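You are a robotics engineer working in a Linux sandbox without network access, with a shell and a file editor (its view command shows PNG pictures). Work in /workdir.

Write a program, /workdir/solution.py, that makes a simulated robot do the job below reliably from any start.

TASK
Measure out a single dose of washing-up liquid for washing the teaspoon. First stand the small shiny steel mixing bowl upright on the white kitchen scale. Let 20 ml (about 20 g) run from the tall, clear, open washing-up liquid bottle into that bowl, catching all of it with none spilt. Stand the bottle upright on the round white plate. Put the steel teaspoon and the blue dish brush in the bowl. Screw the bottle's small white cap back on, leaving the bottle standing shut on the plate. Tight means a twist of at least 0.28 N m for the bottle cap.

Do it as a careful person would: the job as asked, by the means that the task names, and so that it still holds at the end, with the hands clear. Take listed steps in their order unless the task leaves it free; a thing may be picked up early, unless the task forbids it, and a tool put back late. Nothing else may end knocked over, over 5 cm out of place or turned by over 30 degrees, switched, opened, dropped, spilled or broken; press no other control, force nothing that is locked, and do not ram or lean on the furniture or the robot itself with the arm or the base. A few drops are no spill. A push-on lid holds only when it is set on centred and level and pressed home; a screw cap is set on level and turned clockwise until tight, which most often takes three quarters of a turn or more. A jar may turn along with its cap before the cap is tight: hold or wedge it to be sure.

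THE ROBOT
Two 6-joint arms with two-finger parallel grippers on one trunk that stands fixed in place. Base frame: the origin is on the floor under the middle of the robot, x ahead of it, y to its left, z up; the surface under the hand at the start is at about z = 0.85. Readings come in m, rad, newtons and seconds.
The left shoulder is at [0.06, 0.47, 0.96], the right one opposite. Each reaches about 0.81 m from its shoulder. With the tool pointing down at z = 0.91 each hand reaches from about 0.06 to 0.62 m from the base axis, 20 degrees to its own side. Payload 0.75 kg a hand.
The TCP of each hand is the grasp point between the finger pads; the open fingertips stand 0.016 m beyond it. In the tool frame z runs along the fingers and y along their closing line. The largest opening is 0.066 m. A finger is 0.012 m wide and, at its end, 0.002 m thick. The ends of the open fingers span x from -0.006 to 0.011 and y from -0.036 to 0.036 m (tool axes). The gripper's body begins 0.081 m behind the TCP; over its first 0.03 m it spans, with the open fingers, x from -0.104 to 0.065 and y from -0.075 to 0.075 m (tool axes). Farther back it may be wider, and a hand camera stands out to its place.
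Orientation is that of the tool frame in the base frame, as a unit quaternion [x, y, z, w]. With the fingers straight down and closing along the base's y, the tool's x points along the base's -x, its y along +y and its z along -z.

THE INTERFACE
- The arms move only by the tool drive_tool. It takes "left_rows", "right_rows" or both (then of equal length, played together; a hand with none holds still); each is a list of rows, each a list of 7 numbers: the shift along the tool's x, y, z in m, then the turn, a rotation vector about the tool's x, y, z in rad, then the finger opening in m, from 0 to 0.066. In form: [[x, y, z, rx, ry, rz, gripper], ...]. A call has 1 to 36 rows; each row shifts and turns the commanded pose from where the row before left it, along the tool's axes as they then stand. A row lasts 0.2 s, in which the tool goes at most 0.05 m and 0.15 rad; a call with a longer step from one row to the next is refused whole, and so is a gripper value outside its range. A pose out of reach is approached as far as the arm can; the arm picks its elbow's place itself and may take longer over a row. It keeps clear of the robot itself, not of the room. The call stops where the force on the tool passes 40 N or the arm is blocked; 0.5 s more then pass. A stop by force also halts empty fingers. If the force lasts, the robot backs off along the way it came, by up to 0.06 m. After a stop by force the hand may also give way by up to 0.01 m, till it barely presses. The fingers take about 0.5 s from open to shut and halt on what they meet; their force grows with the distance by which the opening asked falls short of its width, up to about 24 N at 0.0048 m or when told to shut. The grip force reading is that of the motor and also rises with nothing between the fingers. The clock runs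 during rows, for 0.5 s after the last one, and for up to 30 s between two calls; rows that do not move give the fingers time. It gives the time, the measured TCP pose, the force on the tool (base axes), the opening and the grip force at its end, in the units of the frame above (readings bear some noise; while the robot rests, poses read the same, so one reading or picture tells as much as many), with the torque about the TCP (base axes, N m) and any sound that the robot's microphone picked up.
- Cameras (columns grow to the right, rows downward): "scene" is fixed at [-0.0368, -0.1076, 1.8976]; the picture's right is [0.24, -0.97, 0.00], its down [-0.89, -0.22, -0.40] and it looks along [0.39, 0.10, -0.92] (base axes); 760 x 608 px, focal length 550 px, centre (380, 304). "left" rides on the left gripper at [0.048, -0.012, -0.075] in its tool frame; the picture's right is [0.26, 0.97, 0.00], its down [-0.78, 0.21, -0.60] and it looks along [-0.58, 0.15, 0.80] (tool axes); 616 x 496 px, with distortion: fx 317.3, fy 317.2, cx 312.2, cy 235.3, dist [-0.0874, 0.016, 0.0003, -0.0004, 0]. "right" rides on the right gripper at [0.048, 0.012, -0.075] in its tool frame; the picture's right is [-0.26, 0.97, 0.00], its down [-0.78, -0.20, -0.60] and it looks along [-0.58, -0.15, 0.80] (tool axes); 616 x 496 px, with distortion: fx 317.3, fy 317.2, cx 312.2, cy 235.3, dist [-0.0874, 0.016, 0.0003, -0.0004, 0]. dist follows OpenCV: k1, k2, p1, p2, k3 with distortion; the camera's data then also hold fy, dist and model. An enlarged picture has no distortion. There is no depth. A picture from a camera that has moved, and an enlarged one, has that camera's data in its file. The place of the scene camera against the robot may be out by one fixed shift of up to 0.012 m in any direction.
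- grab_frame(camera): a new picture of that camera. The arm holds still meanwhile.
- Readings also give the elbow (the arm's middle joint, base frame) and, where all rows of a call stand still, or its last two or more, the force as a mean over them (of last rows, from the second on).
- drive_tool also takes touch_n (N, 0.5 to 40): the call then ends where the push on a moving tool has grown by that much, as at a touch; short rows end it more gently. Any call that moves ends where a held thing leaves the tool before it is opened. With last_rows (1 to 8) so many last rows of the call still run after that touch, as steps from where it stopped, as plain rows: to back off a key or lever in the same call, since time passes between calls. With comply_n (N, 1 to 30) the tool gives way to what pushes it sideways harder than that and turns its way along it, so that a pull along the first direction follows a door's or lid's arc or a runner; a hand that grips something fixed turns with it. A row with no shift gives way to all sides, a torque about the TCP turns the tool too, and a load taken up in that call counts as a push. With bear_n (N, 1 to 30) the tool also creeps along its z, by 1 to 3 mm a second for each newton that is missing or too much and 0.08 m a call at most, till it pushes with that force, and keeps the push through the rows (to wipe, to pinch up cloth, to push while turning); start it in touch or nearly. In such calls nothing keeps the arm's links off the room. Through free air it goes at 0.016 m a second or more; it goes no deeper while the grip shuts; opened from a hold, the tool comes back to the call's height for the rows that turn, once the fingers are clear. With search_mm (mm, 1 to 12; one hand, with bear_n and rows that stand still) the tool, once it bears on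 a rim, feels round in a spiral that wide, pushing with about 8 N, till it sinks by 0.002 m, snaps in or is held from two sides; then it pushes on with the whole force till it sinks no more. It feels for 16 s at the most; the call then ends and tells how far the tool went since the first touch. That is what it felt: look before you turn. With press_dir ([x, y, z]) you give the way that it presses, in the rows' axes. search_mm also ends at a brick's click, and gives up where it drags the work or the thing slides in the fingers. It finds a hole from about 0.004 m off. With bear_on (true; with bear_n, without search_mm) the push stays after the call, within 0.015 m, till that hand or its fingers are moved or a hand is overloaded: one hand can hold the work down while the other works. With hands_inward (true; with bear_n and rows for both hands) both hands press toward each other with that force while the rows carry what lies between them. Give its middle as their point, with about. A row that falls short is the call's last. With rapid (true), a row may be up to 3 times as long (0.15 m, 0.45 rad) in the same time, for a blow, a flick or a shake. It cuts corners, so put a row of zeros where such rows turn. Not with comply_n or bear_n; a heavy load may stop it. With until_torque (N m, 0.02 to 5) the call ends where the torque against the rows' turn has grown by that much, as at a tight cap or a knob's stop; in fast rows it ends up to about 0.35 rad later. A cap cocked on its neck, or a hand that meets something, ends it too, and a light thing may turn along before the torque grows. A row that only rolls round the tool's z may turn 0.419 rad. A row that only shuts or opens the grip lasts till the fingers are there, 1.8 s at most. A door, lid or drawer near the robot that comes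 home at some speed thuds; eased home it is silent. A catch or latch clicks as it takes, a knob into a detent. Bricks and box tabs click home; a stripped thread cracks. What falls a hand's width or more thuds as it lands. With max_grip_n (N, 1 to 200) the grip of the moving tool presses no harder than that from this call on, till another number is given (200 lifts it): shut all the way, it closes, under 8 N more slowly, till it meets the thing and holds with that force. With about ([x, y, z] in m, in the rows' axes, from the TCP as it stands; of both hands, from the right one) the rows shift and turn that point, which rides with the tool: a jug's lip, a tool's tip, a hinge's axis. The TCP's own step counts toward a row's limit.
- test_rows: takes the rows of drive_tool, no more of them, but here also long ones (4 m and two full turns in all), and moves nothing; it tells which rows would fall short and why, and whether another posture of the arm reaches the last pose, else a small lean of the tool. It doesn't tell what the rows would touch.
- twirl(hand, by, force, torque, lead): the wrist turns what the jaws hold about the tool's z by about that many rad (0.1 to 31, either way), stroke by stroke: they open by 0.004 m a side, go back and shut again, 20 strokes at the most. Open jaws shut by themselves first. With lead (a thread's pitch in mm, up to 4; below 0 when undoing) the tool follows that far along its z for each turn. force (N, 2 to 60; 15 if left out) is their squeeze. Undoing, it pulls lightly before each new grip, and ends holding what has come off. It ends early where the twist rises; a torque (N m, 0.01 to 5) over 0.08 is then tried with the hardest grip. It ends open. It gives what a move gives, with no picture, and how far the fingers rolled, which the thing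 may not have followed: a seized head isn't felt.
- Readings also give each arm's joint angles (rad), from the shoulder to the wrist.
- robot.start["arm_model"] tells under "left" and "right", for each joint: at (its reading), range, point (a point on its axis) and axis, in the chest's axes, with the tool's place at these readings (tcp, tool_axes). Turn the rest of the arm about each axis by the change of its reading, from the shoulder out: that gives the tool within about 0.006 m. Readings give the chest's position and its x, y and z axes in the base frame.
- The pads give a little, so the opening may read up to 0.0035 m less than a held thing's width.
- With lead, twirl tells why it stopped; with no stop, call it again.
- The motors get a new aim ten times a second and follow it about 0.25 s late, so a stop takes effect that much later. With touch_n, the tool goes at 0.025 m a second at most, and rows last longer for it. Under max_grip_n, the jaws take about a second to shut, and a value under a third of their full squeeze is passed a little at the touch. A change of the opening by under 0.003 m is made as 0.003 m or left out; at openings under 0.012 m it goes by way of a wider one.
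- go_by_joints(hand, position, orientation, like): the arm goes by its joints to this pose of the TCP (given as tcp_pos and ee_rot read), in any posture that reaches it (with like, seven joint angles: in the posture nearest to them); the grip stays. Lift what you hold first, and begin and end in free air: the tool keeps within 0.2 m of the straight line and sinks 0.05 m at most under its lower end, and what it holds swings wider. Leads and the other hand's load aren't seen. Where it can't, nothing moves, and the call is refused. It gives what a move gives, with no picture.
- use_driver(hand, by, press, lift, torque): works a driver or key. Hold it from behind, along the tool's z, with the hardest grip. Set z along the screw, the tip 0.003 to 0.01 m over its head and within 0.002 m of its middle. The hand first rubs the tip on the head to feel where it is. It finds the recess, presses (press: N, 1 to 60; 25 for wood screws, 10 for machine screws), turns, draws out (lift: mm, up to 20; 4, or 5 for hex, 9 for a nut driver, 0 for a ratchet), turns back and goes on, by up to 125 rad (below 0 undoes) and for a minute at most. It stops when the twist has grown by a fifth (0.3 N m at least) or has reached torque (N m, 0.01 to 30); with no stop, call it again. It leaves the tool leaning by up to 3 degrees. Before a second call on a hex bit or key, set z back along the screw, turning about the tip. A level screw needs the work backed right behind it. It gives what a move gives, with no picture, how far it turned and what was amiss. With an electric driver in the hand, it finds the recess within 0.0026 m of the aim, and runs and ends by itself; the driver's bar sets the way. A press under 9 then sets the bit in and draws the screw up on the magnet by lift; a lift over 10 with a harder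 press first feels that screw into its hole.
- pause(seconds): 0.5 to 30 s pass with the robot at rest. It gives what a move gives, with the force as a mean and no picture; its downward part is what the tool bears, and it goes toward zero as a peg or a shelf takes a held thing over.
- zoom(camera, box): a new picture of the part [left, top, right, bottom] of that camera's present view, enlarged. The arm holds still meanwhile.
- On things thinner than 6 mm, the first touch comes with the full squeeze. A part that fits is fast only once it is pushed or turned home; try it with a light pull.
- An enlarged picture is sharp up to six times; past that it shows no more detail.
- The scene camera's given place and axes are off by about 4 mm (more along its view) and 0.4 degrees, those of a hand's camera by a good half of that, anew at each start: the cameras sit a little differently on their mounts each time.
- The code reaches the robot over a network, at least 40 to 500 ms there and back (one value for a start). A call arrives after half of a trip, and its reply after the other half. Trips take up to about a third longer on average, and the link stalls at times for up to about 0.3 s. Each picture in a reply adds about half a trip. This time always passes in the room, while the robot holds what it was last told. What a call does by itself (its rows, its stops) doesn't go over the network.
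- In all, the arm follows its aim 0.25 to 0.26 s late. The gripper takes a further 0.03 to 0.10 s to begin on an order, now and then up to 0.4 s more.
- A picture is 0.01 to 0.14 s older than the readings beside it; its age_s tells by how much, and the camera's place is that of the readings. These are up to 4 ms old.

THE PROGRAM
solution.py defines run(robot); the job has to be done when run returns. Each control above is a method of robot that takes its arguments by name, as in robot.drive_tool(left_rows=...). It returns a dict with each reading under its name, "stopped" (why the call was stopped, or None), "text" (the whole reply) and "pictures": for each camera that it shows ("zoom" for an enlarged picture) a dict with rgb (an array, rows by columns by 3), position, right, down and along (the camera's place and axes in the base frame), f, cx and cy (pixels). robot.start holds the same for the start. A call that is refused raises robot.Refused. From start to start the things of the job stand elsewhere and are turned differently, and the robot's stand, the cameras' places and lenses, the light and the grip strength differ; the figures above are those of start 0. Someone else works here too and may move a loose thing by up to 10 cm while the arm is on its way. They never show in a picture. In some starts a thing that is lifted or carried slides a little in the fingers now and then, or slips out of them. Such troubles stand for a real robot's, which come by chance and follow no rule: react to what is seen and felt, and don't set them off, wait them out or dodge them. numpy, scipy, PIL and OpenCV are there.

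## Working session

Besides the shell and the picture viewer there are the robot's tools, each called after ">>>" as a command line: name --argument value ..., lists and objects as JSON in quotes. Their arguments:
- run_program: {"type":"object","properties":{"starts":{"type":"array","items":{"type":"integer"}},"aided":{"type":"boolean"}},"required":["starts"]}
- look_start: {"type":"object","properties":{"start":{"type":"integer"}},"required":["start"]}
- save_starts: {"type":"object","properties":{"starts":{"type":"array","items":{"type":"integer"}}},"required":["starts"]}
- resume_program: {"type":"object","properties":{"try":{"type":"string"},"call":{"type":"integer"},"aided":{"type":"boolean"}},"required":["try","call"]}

Start 0 reads:
time_s: 0.0
left_tcp_pos: [0.3004, 0.4696, 1.1581]
left_ee_rot: [-0.001, 1.0, 0.001, -0.003]
left_wrist_force: [0.9, -0.3, 1.0]
left_ft_torque: [-0.03, -0.01, -0.01]
left_finger_gap: 0.066
left_grasp_force: 0.0
left_joint angles: [0.002, -0.337, 0.0, 1.585, -0.002, 1.901, 0.002]
left_elbow: [0.017, 0.4701, 1.2631]
right_tcp_pos: [0.3004, -0.4701, 1.1581]
right_ee_rot: [0.003, 1.0, 0.001, -0.004]
right_wrist_force: [-0.5, -0.4, 0.6]
right_ft_torque: [-0.04, 0.02, 0.02]
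right_finger_gap: 0.066
right_grasp_force: 0.2
right_joint angles: [-0.002, -0.335, 0.0, 1.585, 0.002, 1.901, 0.002]
right_elbow: [0.0168, -0.4699, 1.2631]
chest position: [-0.0, -0.0001, 0.9601]
chest axes: [[1.0, 0.0, 0.0], [0.0, 1.0, 0.0], [0.0, 0.0, 1.0]]
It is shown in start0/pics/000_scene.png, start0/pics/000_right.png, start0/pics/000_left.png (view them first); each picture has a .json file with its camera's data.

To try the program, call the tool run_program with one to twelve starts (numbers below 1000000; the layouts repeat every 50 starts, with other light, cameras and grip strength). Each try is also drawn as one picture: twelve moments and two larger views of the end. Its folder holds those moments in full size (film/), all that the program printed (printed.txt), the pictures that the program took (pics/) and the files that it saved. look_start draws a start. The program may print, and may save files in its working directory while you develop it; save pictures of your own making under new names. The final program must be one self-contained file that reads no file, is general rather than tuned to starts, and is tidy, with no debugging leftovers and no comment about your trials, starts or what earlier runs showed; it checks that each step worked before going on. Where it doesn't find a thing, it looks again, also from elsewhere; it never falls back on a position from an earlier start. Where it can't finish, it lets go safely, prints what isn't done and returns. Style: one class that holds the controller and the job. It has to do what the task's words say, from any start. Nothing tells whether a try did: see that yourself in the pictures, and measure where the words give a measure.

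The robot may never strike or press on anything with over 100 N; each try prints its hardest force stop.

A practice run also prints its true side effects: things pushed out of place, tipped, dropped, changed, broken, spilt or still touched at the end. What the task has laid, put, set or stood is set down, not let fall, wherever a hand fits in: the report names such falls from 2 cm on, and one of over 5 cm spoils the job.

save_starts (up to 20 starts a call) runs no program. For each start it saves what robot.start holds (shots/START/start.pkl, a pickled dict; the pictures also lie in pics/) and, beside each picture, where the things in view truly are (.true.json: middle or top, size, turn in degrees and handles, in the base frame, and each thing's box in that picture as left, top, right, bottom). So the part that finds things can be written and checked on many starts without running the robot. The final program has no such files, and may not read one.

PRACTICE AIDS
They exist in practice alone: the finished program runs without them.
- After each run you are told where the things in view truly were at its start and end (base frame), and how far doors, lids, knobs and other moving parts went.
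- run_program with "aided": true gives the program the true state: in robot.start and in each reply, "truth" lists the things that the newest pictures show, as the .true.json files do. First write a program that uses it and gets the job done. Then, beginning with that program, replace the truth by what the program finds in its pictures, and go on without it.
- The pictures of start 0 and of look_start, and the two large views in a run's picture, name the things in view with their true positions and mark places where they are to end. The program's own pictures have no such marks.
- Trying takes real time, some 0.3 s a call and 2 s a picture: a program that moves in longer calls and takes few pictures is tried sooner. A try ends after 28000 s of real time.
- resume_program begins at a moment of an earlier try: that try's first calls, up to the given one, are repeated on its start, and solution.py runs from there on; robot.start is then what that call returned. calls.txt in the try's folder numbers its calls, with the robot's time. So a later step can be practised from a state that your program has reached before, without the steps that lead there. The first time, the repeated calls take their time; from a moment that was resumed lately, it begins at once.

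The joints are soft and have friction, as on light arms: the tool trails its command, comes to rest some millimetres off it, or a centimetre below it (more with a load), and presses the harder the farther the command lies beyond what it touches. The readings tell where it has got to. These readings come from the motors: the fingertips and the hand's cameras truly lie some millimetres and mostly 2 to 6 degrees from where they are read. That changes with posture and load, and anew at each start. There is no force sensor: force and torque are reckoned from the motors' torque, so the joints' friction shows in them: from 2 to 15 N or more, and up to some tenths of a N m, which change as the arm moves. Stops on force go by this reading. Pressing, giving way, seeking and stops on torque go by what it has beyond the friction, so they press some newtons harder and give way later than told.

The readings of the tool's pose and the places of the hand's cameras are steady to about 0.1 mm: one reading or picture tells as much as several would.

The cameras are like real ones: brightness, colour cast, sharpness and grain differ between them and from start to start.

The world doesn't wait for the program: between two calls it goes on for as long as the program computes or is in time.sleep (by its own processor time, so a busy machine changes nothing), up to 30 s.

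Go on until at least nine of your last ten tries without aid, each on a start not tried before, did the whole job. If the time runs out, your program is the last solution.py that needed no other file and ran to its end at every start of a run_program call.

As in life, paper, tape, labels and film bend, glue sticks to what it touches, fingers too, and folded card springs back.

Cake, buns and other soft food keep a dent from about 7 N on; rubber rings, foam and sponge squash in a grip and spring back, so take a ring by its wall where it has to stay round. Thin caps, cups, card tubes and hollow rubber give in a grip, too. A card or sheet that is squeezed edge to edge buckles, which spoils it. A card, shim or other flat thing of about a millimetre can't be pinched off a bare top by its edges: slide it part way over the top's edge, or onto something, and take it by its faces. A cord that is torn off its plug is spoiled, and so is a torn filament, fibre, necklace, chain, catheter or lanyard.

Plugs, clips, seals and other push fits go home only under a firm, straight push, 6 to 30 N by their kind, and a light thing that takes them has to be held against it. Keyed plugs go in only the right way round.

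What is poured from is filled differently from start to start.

```bash
cd /workdir; ls -laR . | head -60; nproc; free -g; python3 -c "import sys, numpy, scipy, cv2, PIL; print(sys.version, numpy.__version__, scipy.__version__, cv2.__version__, PIL.__version__)"; pip list 2>/dev/null
```

```text
.:
total 16
drwxr-xr-x  4 agent agent 4096 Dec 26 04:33 .
drwxr-xr-x 22 root  root  4096 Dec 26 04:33 ..
drwxr-xr-x  2 agent agent 4096 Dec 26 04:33 pics
drwxr-xr-x  3 agent agent 4096 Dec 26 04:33 start0

./pics:
total 8
drwxr-xr-x 2 agent agent 4096 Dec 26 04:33 .
drwxr-xr-x 4 agent agent 4096 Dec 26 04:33 ..

./start0:
total 12
drwxr-xr-x 3 agent agent 4096 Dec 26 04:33 .
drwxr-xr-x 4 agent agent 4096 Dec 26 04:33 ..
drwxr-xr-x 2 agent agent 4096 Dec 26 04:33 pics

./start0/pics:
total 1376
drwxr-xr-x 2 agent agent   4096 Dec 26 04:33 .
drwxr-xr-x 3 agent agent   4096 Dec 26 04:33 ..
-rw-r--r-- 1 agent agent    276 Jan  1  1970 000_left.json
-rw-r--r-- 1 agent agent 382603 Jan  1  1970 000_left.png
-rw-r--r-- 1 agent agent    275 Jan  1  1970 000_right.json
-rw-r--r-- 1 agent agent 346607 Jan  1  1970 000_right.png
-rw-r--r-- 1 agent agent    197 Jan  1  1970 000_scene.json
-rw-r--r-- 1 agent agent 652996 Jan  1  1970 000_scene.png
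2
               total        used        free      shared  buff/cache   available
Mem:               3           0           3           0           0           3
Swap:              0           0           0
3.13.15 (main, Aug  5 2026, 12:25:43) [GCC 15.3.0] 2.3.5 1.16.1 4.12.0 12.3.0
```

View /workdir/start0/pics/000_scene.png

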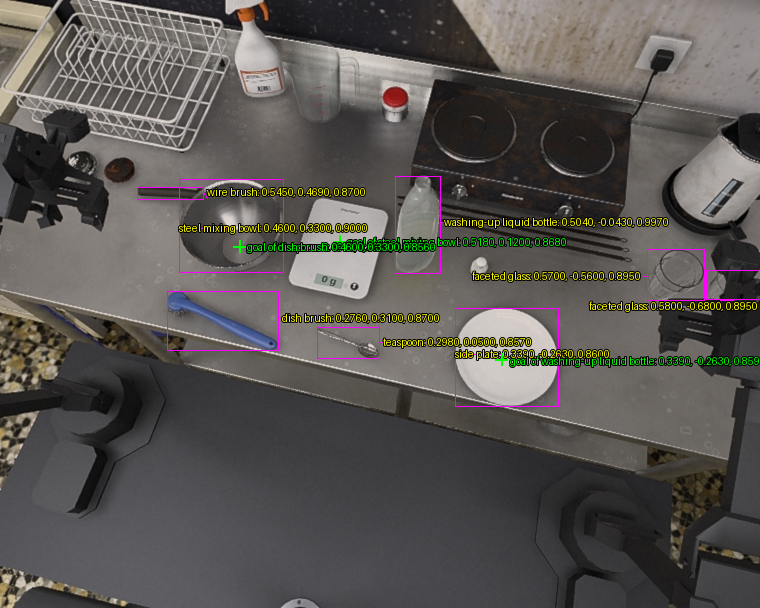

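View /workdir/start0/pics/000_right.png

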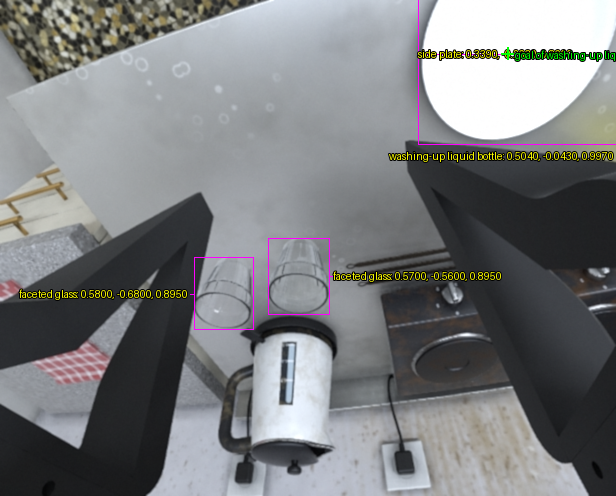

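View /workdir/start0/pics/000_left.png

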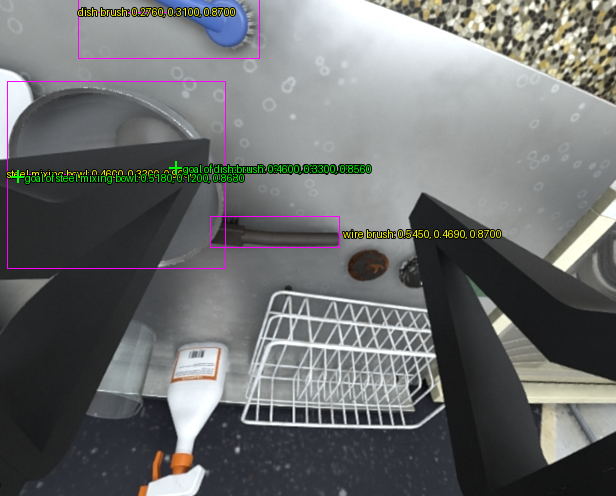

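>>> save_starts --starts '[0,1,2,3,4,5,6,7,8,9,10,11,12,13,14,15,16,17,18,19]'

```text
shots/0: start.pkl, pics/000_scene.true.json, pics/000_right.true.json, pics/000_left.true.json
shots/1: start.pkl, pics/000_scene.true.json, pics/000_right.true.json, pics/000_left.true.json
shots/2: start.pkl, pics/000_scene.true.json, pics/000_right.true.json, pics/000_left.true.json
shots/3: start.pkl, pics/000_scene.true.json, pics/000_right.true.json, pics/000_left.true.json
shots/4: start.pkl, pics/000_scene.true.json, pics/000_right.true.json, pics/000_left.true.json
shots/5: start.pkl, pics/000_scene.true.json, pics/000_right.true.json, pics/000_left.true.json
shots/6: start.pkl, pics/000_scene.true.json, pics/000_right.true.json, pics/000_left.true.json
shots/7: start.pkl, pics/000_scene.true.json, pics/000_right.true.json, pics/000_left.true.json
shots/8: start.pkl, pics/000_scene.true.json, pics/000_right.true.json, pics/000_left.true.json
shots/9: start.pkl, pics/000_scene.true.json, pics/000_right.true.json, pics/000_left.true.json
shots/10: start.pkl, pics/000_scene.true.json, pics/000_right.true.json, pics/000_left.true.json
shots/11: start.pkl, pics/000_scene.true.json, pics/000_right.true.json, pics/000_left.true.json
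shots/12: start.pkl, pics/000_scene.true.json, pics/000_right.true.json, pics/000_left.true.json
shots/13: start.pkl, pics/000_scene.true.json, pics/000_right.true.json, pics/000_left.true.json
shots/14: start.pkl, pics/000_scene.true.json, pics/000_right.true.json, pics/000_left.true.json
shots/15: start.pkl, pics/000_scene.true.json, pics/000_right.true.json, pics/000_left.true.json
shots/16: start.pkl, pics/000_scene.true.json, pics/000_right.true.json, pics/000_left.true.json
shots/17: start.pkl, pics/000_scene.true.json, pics/000_right.true.json, pics/000_left.true.json
shots/18: start.pkl, pics/000_scene.true.json, pics/000_right.true.json, pics/000_left.true.json
shots/19: start.pkl, pics/000_scene.true.json, pics/000_right.true.json, pics/000_left.true.json
```

```bash
cd /workdir; cat start0/pics/*.json; ls -R shots | head -40
```

```text
{"position": [0.2533, 0.4574, 1.2331], "right": [-0.2581, 0.9661, 0.0039], "down": [0.7805, 0.2061, 0.5902], "along": [0.5694, 0.1554, -0.8072], "f": 317.3, "cx": 312.2, "cy": 235.3, "fy": 317.2, "dist": [-0.0874, 0.016, 0.0003, -0.0004, 0], "model": "radial", "age_s": 0.118}{"position": [0.2536, -0.4574, 1.2335], "right": [0.2599, 0.9656, 0.001], "down": [0.7792, -0.2103, 0.5905], "along": [0.5704, -0.1526, -0.8071], "f": 317.3, "cx": 312.2, "cy": 235.3, "fy": 317.2, "dist": [-0.0874, 0.016, 0.0003, -0.0004, 0], "model": "radial", "age_s": 0.1}{"position": [-0.0368, -0.1076, 1.8976], "right": [0.2373, -0.9714, 0.0], "down": [-0.89, -0.2174, -0.4008], "along": [0.3894, 0.0951, -0.9162], "f": 550.2, "cx": 380.0, "cy": 304.0, "age_s": 0.12}shots:
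0
1
10
11
12
13
14
15
16
17
18
19
2
3
4
5
6
7
8
9

shots/0:
pics
start.pkl

shots/0/pics:
000_left.json
000_left.png
000_left.true.json
000_right.json
000_right.png
000_right.true.json
000_scene.json
000_scene.png
000_scene.true.json

shots/1:
pics
start.pkl
```

```bash
cd /workdir; cat shots/0/pics/000_scene.true.json; echo; python3 -c "
import pickle, pprint
s=pickle.load(open('shots/0/start.pkl','rb'))
for k,v in s.items():
    if k=='pictures':
        for c,p in v.items(): print(c,{a:(b if a!='rgb' else b.shape) for a,b in p.items()})
    else: print(k); pprint.pprint(v, width=200)
"
```

```text
{"time_s": 0.0, "things": [{"name": "steel mixing bowl", "centre": [0.46, 0.33, 0.9], "size": [0.208, 0.205, 0.1], "yaw": -90.0, "tilt": 0, "foot_top_z": [0.85, 0.95], "box": [179, 179, 283, 272]}, {"name": "kitchen scale pan", "top": [0.518, 0.12, 0.868], "size": [0.146, 0.14], "yaw": -90.0}, {"name": "washing-up liquid bottle", "centre": [0.504, -0.043, 0.997], "size": [0.086, 0.044, 0.293], "yaw": 121.0, "tilt": 0, "foot_top_z": [0.85, 1.143], "box": [395, 176, 440, 273]}, {"name": "side plate", "centre": [0.339, -0.263, 0.86], "size": [0.2, 0.197, 0.02], "yaw": -160.0, "tilt": 0, "foot_top_z": [0.85, 0.87], "box": [455, 308, 558, 406]}, {"name": "teaspoon", "centre": [0.298, 0.05, 0.857], "size": [0.14, 0.029, 0.014], "yaw": -102.0, "tilt": 0, "foot_top_z": [0.85, 0.864], "handles": [[0.302, 0.069, 0.857]], "box": [317, 327, 379, 358]}, {"name": "dish brush", "centre": [0.276, 0.31, 0.87], "size": [0.25, 0.05, 0.039], "yaw": 80.0, "tilt": 0, "foot_top_z": [0.85, 0.889], "handles": [[0.265, 0.246, 0.863]], "box": [167, 291, 278, 350]}, {"name": "wire brush", "centre": [0.545, 0.469, 0.87], "size": [0.265, 0.03, 0.04], "yaw": -86.0, "tilt": 0, "foot_top_z": [0.85, 0.89],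 "box": [137, 187, 203, 199]}, {"name": "faceted glass", "centre": [0.57, -0.56, 0.895], "size": [0.084, 0.082, 0.09], "yaw": -90.0, "tilt": 0, "foot_top_z": [0.85, 0.94], "box": [647, 249, 704, 300]}, {"name": "faceted glass", "centre": [0.58, -0.68, 0.895], "size": [0.084, 0.082, 0.09], "yaw": -90.0, "tilt": 0, "foot_top_z": [0.85, 0.94], "box": [706, 270, 760, 299]}]}
stopped
None
text
('time_s: 0.0\n'
 'left_tcp_pos: [0.3004, 0.4696, 1.1581]\n'
 'left_ee_rot: [-0.001, 1.0, 0.001, -0.003]\n'
 'left_wrist_force: [0.9, -0.3, 1.0]\n'
 'left_ft_torque: [-0.03, -0.01, -0.01]\n'
 'left_finger_gap: 0.066\n'
 'left_grasp_force: 0.0\n'
 'left_joint angles: [0.002, -0.337, 0.0, 1.585, -0.002, 1.901, 0.002]\n'
 'left_elbow: [0.017, 0.4701, 1.2631]\n'
 'right_tcp_pos: [0.3004, -0.4701, 1.1581]\n'
 'right_ee_rot: [0.003, 1.0, 0.001, -0.004]\n'
 'right_wrist_force: [-0.5, -0.4, 0.6]\n'
 'right_ft_torque: [-0.04, 0.02, 0.02]\n'
 'right_finger_gap: 0.066\n'
 'right_grasp_force: 0.2\n'
 'right_joint angles: [-0.002, -0.335, 0.0, 1.585, 0.002, 1.901, 0.002]\n'
 'right_elbow: [0.0168, -0.4699, 1.2631]\n'
 'chest position: [-0.0, -0.0001, 0.9601]\n'
 'chest axes: [[1.0, 0.0, 0.0], [0.0, 1.0, 0.0], [0.0, 0.0, 1.0]]')
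time_s
0.0
left_tcp_pos
[0.3004, 0.4696, 1.1581]
left_ee_rot
[-0.001, 1.0, 0.001, -0.003]
left_wrist_force
[0.9, -0.3, 1.0]
left_ft_torque
[-0.03, -0.01, -0.01]
left_finger_gap
0.066
left_grasp_force
0.0
left_joint angles
[0.002, -0.337, 0.0, 1.585, -0.002, 1.901, 0.002]
left_elbow
[0.017, 0.4701, 1.2631]
right_tcp_pos
[0.3004, -0.4701, 1.1581]
right_ee_rot
[0.003, 1.0, 0.001, -0.004]
right_wrist_force
[-0.5, -0.4, 0.6]
right_ft_torque
[-0.04, 0.02, 0.02]
right_finger_gap
0.066
right_grasp_force
0.2
right_joint angles
[-0.002, -0.335, 0.0, 1.585, 0.002, 1.901, 0.002]
right_elbow
[0.0168, -0.4699, 1.2631]
chest position
[-0.0, -0.0001, 0.9601]
chest axes
[[1.0, 0.0, 0.0], [0.0, 1.0, 0.0], [0.0, 0.0, 1.0]]
scene {'position': array([-0.0368, -0.1076,  1.8976]), 'right': array([ 0.2373, -0.9714,  0.    ]), 'down': array([-0.89  , -0.2174, -0.4008]), 'along': array([ 0.3894,  0.0951, -0.9162]), 'f': 550.2, 'cx': 380.0, 'cy': 304.0, 'age_s': 0.12, 'rgb': (608, 760, 3)}
right {'position': array([ 0.2536, -0.4574,  1.2335]), 'right': array([0.2599, 0.9656, 0.001 ]), 'down': array([ 0.7792, -0.2103,  0.5905]), 'along': array([ 0.5704, -0.1526, -0.8071]), 'f': 317.3, 'cx': 312.2, 'cy': 235.3, 'fy': 317.2, 'dist': array([-0.0874,  0.016 ,  0.0003, -0.0004,  0.    ]), 'model': 'radial', 'age_s': 0.1, 'rgb': (496, 616, 3)}
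left {'position': array([0.2533, 0.4574, 1.2331]), 'right': array([-0.2581,  0.9661,  0.0039]), 'down': array([0.7805, 0.2061, 0.5902]), 'along': array([ 0.5694,  0.1554, -0.8072]), 'f': 317.3, 'cx': 312.2, 'cy': 235.3, 'fy': 317.2, 'dist': array([-0.0874,  0.016 ,  0.0003, -0.0004,  0.    ]), 'model': 'radial', 'age_s': 0.118, 'rgb': (496, 616, 3)}
arm_model
{'left': {'at': [0.00192, -0.33632, 0.0, 1.58546, -0.00105, 1.90101, 0.00227],
          'axis': [[0.0, 0.0, -1.0], [0.0019, 1.0, 0.0], [0.0, 0.0, 0.0], [0.0019, 1.0, 0.0], [-0.9487, 0.0018, -0.3161], [0.0016, 1.0, 0.001], [0.0085, -0.001, 1.0]],
          'point': [[0.06, 0.47, -0.0481], [0.06, 0.47, 0.0], [0.06, 0.47, 0.0], [0.0172, 0.4701, 0.3028], [0.207, 0.4697, 0.3661], [0.3018, 0.4695, 0.3977], [0.301, 0.4696, 0.2929]],
          'range': [[-3.05433, 3.05433], [-1.81514, 1.22173], [0.0, 0.0], [0.03491, 3.10669], [-3.05433, 3.05433], [-1.8326, 2.19911], [-3.05433, 3.05433]],
          'slides': [False, False, False, False, False, False, False],
          'tcp': [0.3002, 0.4697, 0.1979],
          'tool_axes': [[-1.0, -0.0014, 0.0077], [-0.0014, 1.0, 0.001], [-0.0077, 0.001, -1.0]]},
 'right': {'at': [-0.00175, -0.33598, 0.0, 1.58441, 0.00209, 1.90014, 0.00244],
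           'axis': [[0.0, 0.0, 1.0], [0.0018, 1.0, 0.0], [0.0, 0.0, 0.0], [0.0018, 1.0, 0.0], [0.9485, -0.0017, 0.3168], [0.0011, 1.0, 0.002], [-0.007, 0.002, -1.0]],
           'point': [[0.06, -0.47, -0.048], [0.06, -0.47, 0.0], [0.06, -0.47, 0.0], [0.0173, -0.4699, 0.3029], [0.207, -0.4703, 0.3662], [0.3019, -0.4704, 0.3979], [0.3011, -0.4702, 0.2932]],
           'range': [[-3.05433, 3.05433], [-1.81514, 1.22173], [0.0, 0.0], [0.03491, 3.10669], [-3.05433, 3.05433], [-1.8326, 2.19911], [-3.05433, 3.05433]],
           'slides': [False, False, False, False, False, False, False],
           'tcp': [0.3006, -0.47, 0.1982],
           'tool_axes': [[-1.0, 0.0044, 0.0062], [0.0044, 1.0, 0.002], [-0.0062, 0.002, -1.0]]}}
```

>>> save_starts --starts '[20,21,22,23,24,25,26,27,28,29,30,31,32,33,34,35,36,37,38,39]'

```text
shots/20: start.pkl, pics/000_scene.true.json, pics/000_right.true.json, pics/000_left.true.json
shots/21: start.pkl, pics/000_scene.true.json, pics/000_right.true.json, pics/000_left.true.json
shots/22: start.pkl, pics/000_scene.true.json, pics/000_right.true.json, pics/000_left.true.json
shots/23: start.pkl, pics/000_scene.true.json, pics/000_right.true.json, pics/000_left.true.json
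shots/24: start.pkl, pics/000_scene.true.json, pics/000_right.true.json, pics/000_left.true.json
shots/25: start.pkl, pics/000_scene.true.json, pics/000_right.true.json, pics/000_left.true.json
shots/26: start.pkl, pics/000_scene.true.json, pics/000_right.true.json, pics/000_left.true.json
shots/27: start.pkl, pics/000_scene.true.json, pics/000_right.true.json, pics/000_left.true.json
shots/28: start.pkl, pics/000_scene.true.json, pics/000_right.true.json, pics/000_left.true.json
shots/29: start.pkl, pics/000_scene.true.json, pics/000_right.true.json, pics/000_left.true.json
shots/30: start.pkl, pics/000_scene.true.json, pics/000_right.true.json, pics/000_left.true.json
shots/31: start.pkl, pics/000_scene.true.json, pics/000_right.true.json, pics/000_left.true.json
shots/32: start.pkl, pics/000_scene.true.json, pics/000_right.true.json, pics/000_left.true.json
shots/33: start.pkl, pics/000_scene.true.json, pics/000_right.true.json, pics/000_left.true.json
shots/34: start.pkl, pics/000_scene.true.json, pics/000_right.true.json, pics/000_left.true.json
shots/35: start.pkl, pics/000_scene.true.json, pics/000_right.true.json, pics/000_left.true.json
shots/36: start.pkl, pics/000_scene.true.json, pics/000_right.true.json, pics/000_left.true.json
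shots/37: start.pkl, pics/000_scene.true.json, pics/000_right.true.json, pics/000_left.true.json
shots/38: start.pkl, pics/000_scene.true.json, pics/000_right.true.json, pics/000_left.true.json
shots/39: start.pkl, pics/000_scene.true.json, pics/000_right.true.json, pics/000_left.true.json
```

```bash
cd /workdir; mkdir -p tmp; cat > tools_mont.py <<'E'
import pickle, numpy as np, cv2, sys, json
def load(i): return pickle.load(open(f'/workdir/shots/{i}/start.pkl','rb'))
def truth(i,c='scene'): return json.load(open(f'/workdir/shots/{i}/pics/000_{c}.true.json'))['things']
def mont(ims, cols, name):
    h=max(i.shape[0] for i in ims); w=max(i.shape[1] for i in ims)
    rows=(len(ims)+cols-1)//cols
    M=np.zeros((rows*h,cols*w,3),np.uint8)
    for k,im in enumerate(ims):
        if im.ndim==2: im=np.dstack([im]*3)
        M[k//cols*h:k//cols*h+im.shape[0],k%cols*w:k%cols*w+im.shape[1]]=im
    cv2.imwrite(name,M[...,::-1])
E
python3 -c "
from tools_mont import *
for g in range(3):
    ims=[]
    for i in range(g*6,g*6+6):
        im=load(i)['pictures']['scene']['rgb'].copy()
        cv2.putText(im,str(i),(10,590),0,1,(255,255,0),2); ims.append(im)
    mont(ims,3,f'tmp/m{g}.png')
for i in range(40):
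    s=load(i); p=s['pictures']['scene']
    print(i, p['position'], p['along'], p['f'], s['left_tcp_pos'], s['chest position'])
    for t in truth(i):
        if t['name'] in ('faceted glass',): continue
        print('    ',t['name'][:14], t.get('centre',t.get('top')), t['size'], t['yaw'])
" | head -120
```

```text
0 [-0.0368 -0.1076  1.8976] [ 0.3894  0.0951 -0.9162] 550.2 [0.3004, 0.4696, 1.1581] [-0.0, -0.0001, 0.9601]
     steel mixing b [0.46, 0.33, 0.9] [0.208, 0.205, 0.1] -90.0
     kitchen scale  [0.518, 0.12, 0.868] [0.146, 0.14] -90.0
     washing-up liq [0.504, -0.043, 0.997] [0.086, 0.044, 0.293] 121.0
     side plate [0.339, -0.263, 0.86] [0.2, 0.197, 0.02] -160.0
     teaspoon [0.298, 0.05, 0.857] [0.14, 0.029, 0.014] -102.0
     dish brush [0.276, 0.31, 0.87] [0.25, 0.05, 0.039] 80.0
     wire brush [0.545, 0.469, 0.87] [0.265, 0.03, 0.04] -86.0
1 [0.3862 0.1143 2.0366] [ 0.0245 -0.1363 -0.9904] 639.0 [0.3001, 0.4703, 1.158] [-0.0, 0.0002, 0.9602]
     steel mixing b [0.56, 0.28, 0.9] [0.208, 0.205, 0.1] -90.0
     kitchen scale  [0.618, 0.07, 0.868] [0.146, 0.14] -90.0
     washing-up liq [0.663, -0.125, 0.997] [0.086, 0.044, 0.293] -166.0
     side plate [0.504, -0.39, 0.86] [0.2, 0.197, 0.02] -83.0
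     teaspoon [0.386, -0.039, 0.857] [0.14, 0.029, 0.014] 48.0
     dish brush [0.367, 0.188, 0.87] [0.25, 0.05, 0.039] -88.0
2 [0.5816 0.0741 1.9573] [-0.2057 -0.0308 -0.9781] 531.6 [0.3003, 0.4705, 1.1581] [-0.0, 0.0001, 0.9601]
     steel mixing b [0.51, 0.38, 0.9] [0.208, 0.205, 0.1] -90.0
     kitchen scale  [0.568, 0.17, 0.868] [0.146, 0.14] -90.0
     washing-up liq [0.524, 0.007, 0.997] [0.086, 0.044, 0.293] -135.0
     side plate [0.403, -0.196, 0.86] [0.2, 0.197, 0.02] 19.0
     teaspoon [0.337, 0.093, 0.857] [0.14, 0.029, 0.014] -48.0
     dish brush [0.35, 0.33, 0.87] [0.25, 0.05, 0.039] -90.0
     wire brush [0.595, 0.519, 0.87] [0.265, 0.03, 0.04] -86.0
3 [ 0.4525 -0.0463  2.0232] [-0.0487  0.0473 -0.9977] 629.9 [0.3002, 0.47, 1.1583] [0.0, 0.0, 0.9602]
     steel mixing b [0.51, 0.28, 0.9] [0.208, 0.205, 0.1] -90.0
     kitchen scale  [0.568, 0.07, 0.868] [0.146, 0.14] -90.0
     washing-up liq [0.477, -0.082, 0.997] [0.086, 0.044, 0.293] -17.0
     side plate [0.389, -0.347, 0.86] [0.2, 0.197, 0.02] 33.0
     teaspoon [0.348, -0.08, 0.857] [0.14, 0.029, 0.014] 149.0
     dish brush [0.35, 0.23, 0.87] [0.25, 0.05, 0.039] -90.0
     wire brush [0.595, 0.419, 0.87] [0.265, 0.03, 0.04] -86.0
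4 [ 0.3195 -0.0697  2.0156] [ 0.0144  0.1359 -0.9906] 527.5 [0.3001, 0.4706, 1.1579] [0.0, 0.0001, 0.96]
     steel mixing b [0.46, 0.33, 0.9] [0.208, 0.205, 0.1] -90.0
     kitchen scale  [0.518, 0.12, 0.868] [0.146, 0.14] -90.0
     washing-up liq [0.324, -0.068, 0.997] [0.086, 0.044, 0.293] 67.0
     side plate [0.418, -0.343, 0.86] [0.2, 0.197, 0.02] 3.0
     teaspoon [0.307, 0.059, 0.857] [0.14, 0.029, 0.014] -160.0
     dish brush [0.284, 0.28, 0.87] [0.25, 0.05, 0.039] -105.0
     wire brush [0.545, 0.469, 0.87] [0.265, 0.03, 0.04] -86.0
5 [0.1203 0.0296 1.9745] [ 0.2257  0.0632 -0.9721] 694.9 [0.3003, 0.4704, 1.1583] [0.0001, 0.0001, 0.96]
     steel mixing b [0.51, 0.33, 0.9] [0.208, 0.205, 0.1] -90.0
     kitchen scale  [0.568, 0.12, 0.868] [0.146, 0.14] -90.0
     washing-up liq [0.475, -0.071, 0.997] [0.086, 0.044, 0.293] 12.0
     side plate [0.377, -0.279, 0.86] [0.2, 0.197, 0.02] 95.0
     teaspoon [0.365, -0.012, 0.857] [0.14, 0.029, 0.014] -109.0
     dish brush [0.324, 0.368, 0.87] [0.25, 0.05, 0.039] 80.0
     wire brush [0.595, 0.469, 0.87] [0.265, 0.03, 0.04] -86.0
6 [ 0.7292 -0.0238  1.9457] [-0.3718  0.0095 -0.9283] 574.2 [0.3003, 0.4704, 1.1589] [0.0001, -0.0, 0.9601]
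     steel mixing b [0.51, 0.33, 0.9] [0.208, 0.205, 0.1] -90.0
     kitchen scale  [0.568, 0.12, 0.868] [0.146, 0.14] -90.0
     washing-up liq [0.43, -0.027, 0.997] [0.086, 0.044, 0.293] -25.0
     side plate [0.382, -0.205, 0.86] [0.2, 0.197, 0.02] 164.0
     teaspoon [0.347, 0.07, 0.857] [0.14, 0.029, 0.014] -164.0
     dish brush [0.359, 0.415, 0.87] [0.25, 0.05, 0.039] -93.0
     wire brush [0.595, 0.469, 0.87] [0.265, 0.03, 0.04] -86.0
7 [0.2207 0.1013 1.9932] [ 0.1964 -0.0534 -0.9791] 751.3 [0.3001, 0.4697, 1.1578] [0.0, -0.0, 0.9599]
     steel mixing b [0.56, 0.33, 0.9] [0.208, 0.205, 0.1] -90.0
     kitchen scale  [0.618, 0.12, 0.868] [0.146, 0.14] -90.0
     washing-up liq [0.395, -0.075, 0.997] [0.086, 0.044, 0.293] 31.0
     side plate [0.443, -0.331, 0.86] [0.2, 0.197, 0.02] -124.0
     teaspoon [0.397, 0.08, 0.857] [0.14, 0.029, 0.014] 35.0
     dish brush [0.4, 0.28, 0.87] [0.25, 0.05, 0.039] -90.0
8 [ 0.3493 -0.2811  1.9685] [-0.0342  0.3366 -0.941 ] 658.7 [0.2998, 0.4706, 1.158] [-0.0, 0.0002, 0.96]
     steel mixing b [0.46, 0.33, 0.9] [0.208, 0.205, 0.1] -90.0
     kitchen scale  [0.518, 0.12, 0.868] [0.146, 0.14] -90.0
     washing-up liq [0.548, -0.071, 0.997] [0.086, 0.044, 0.293] -13.0
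     side plate [0.316, -0.186, 0.86] [0.2, 0.197, 0.02] -178.0
     teaspoon [0.297, 0.054, 0.857] [0.14, 0.029, 0.014] -161.0
     dish brush [0.275, 0.407, 0.87] [0.25, 0.05, 0.039] -95.0
     wire brush [0.545, 0.469, 0.87] [0.265, 0.03, 0.04] -86.0
9 [ 0.4685 -0.0497  1.9693] [-0.0716  0.1523 -0.9857] 537.1 [0.3008, 0.4701, 1.1579] [0.0003, 0.0001, 0.96]
     steel mixing b [0.51, 0.38, 0.9] [0.208, 0.205, 0.1] -90.0
     kitchen scale  [0.568, 0.17, 0.868] [0.146, 0.14] -90.0
     washing-up liq [0.448, -0.045, 0.997] [0.086, 0.044, 0.293] 119.0
     side plate [0.383, -0.247, 0.86] [0.2, 0.197, 0.02] -99.0
     teaspoon [0.314, 0.069, 0.857] [0.14, 0.029, 0.014] -95.0
     dish brush [0.336, 0.294, 0.87] [0.25, 0.05, 0.039] 74.0
     wire brush [0.595, 0.519, 0.87] [0.265, 0.03, 0.04] -86.0
10 [ 0.599  -0.0023  1.9722] [-0.2522  0.0018 -0.9677] 567.6 [0.3003, 0.4704, 1.1583] [-0.0, -0.0001, 0.96]
     steel mixing b [0.51, 0.23, 0.9] [0.208, 0.205, 0.1] -90.0
     kitchen scale  [0.568, 0.02, 0.868] [0.146, 0.14] -90.0
     washing-up liq [0.377, -0.151, 0.997] [0.086, 0.044, 0.293] -13.0
     side plate [0.414, -0.341, 0.86] [0.2, 0.197, 0.02] 6.0
     teaspoon [0.347, -0.008, 0.857] [0.14, 0.029, 0.014] -174.0
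     dish brush [0.358, 0.213, 0.87] [0.25, 0.05, 0.039] -93.0
     wire brush [0.595, 0.369, 0.87] [0.265, 0.03, 0.04] -86.0
     bottle cap [0.57, -0.28, 0.872] [0.033, 0.033, 0.044] -90.0
11 [0.648  0.0355 1.9517] [-0.2519 -0.0105 -0.9677] 542.4 [0.3003, 0.4701, 1.1581] [0.0001, 0.0001, 0.9601]
     steel mixing b [0.56, 0.28, 0.9] [0.208, 0.205, 0.1] -90.0
     kitchen scale  [0.618, 0.07, 0.868] [0.146, 0.14] -90.0
     washing-up liq [0.604, -0.078, 0.997] [0.086, 0.044, 0.293] 73.0
     side plate [0.484, -0.256, 0.86] [0.2, 0.197, 0.02] -1.0
     teaspoon [0.424, -0.035, 0.857] [0.14, 0.029, 0.014] 57.0
     dish brush [0.389, 0.192, 0.87] [0.25, 0.05, 0.039] -95.0
12 [ 0.2133 -0.2906  1.9151] [ 0.1598  0.34   -0.9268] 646.0 [0.3003, 0.4695, 1.1585] [-0.0, -0.0002, 0.9601]
     steel mixing b [0.51, 0.33, 0.9] [0.208, 0.205, 0.1] -90.0
     kitchen scale  [0.568, 0.12, 0.868] [0.146, 0.14] -90.0
     washing-up liq [0.441, -0.039, 0.997] [0.086, 0.044, 0.293] 106.0
     side plate [0.384, -0.267, 0.86] [0.2, 0.197, 0.02] 5.0
     teaspoon [0.33, 0.012, 0.857] [0.14, 0.029, 0.014] -61.0
     dish brush [0.35, 0.28, 0.87] [0.25, 0.05, 0.039] -90.0
     wire brush [0.595, 0.469, 0.87] [0.265, 0.03, 0.04] -86.0
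13 [ 0.503  -0.0807  2.0536] [-0.1192  0.019  -0.9927] 736.5 [0.3002, 0.4697, 1.1582] [0.0002, 0.0001, 0.96]
     steel mixing b [0.56, 0.28, 0.9] [0.208, 0.205, 0.1] -90.0
     kitchen scale  [0.618, 0.07, 0.868] [0.146, 0.14] -90.0
     washing-up liq [0.49, -0.09, 0.997] [0.086, 0.044, 0.293] -82.0
     side plate [0.498, -0.395, 0.86] [0.2, 0.197, 0.02] 108.0
     teaspoon [0.39, -0.018, 0.857] [0.14, 0.029, 0.014] -136.0
     dish brush [0.392, 0.187, 0.87] [0.25, 0.05, 0.039] 88.0
14 [0.4546 0.0433 2.0133] [-0.1153  0.0499 -0.9921] 658.2 [0.3004, 0.4704, 1.1581] [0.0001, -0.0001, 0.9599]
     steel mixing b [0.51, 0.33, 0.9] [0.208, 0.205, 0.1] -90.0
     kitchen scale  [0.568, 0.12, 0.868] [0.146, 0.14] -90.0
     washing-up liq [0.567, -0.056, 0.997] [0.086, 0.044, 0.293] -42.0
     side plate [0.421, -0.311, 0.86] [0.2, 0.197, 0.02] 1.0
     teaspoon [0.363, 0.017, 0.857] [0.14, 0.029, 0.014] 74.0
     dish brush [0.349, 0.399, 0.87] [0.25, 0.05, 0.039] 99.0
     wire brush [0.595, 0.469, 0.87] [0.265, 0.03, 0.04] -86.0
15 [ 0.0839 -0.0289  1.9448] [ 0.3487  0.0314 -0.9367] 535.7 [0.3002, 0.47, 1.158] [0.0001, -0.0, 0.96]
     steel mixing b [0.51, 0.28, 0.9] [0.208, 0.205, 0.1] -90.0
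     kitchen scale  [0.568, 0.07, 0.868] [0.146, 0.14] -90.0Exception ignored on flushing sys.stdout:
BrokenPipeError: [Errno 32] Broken pipe
```

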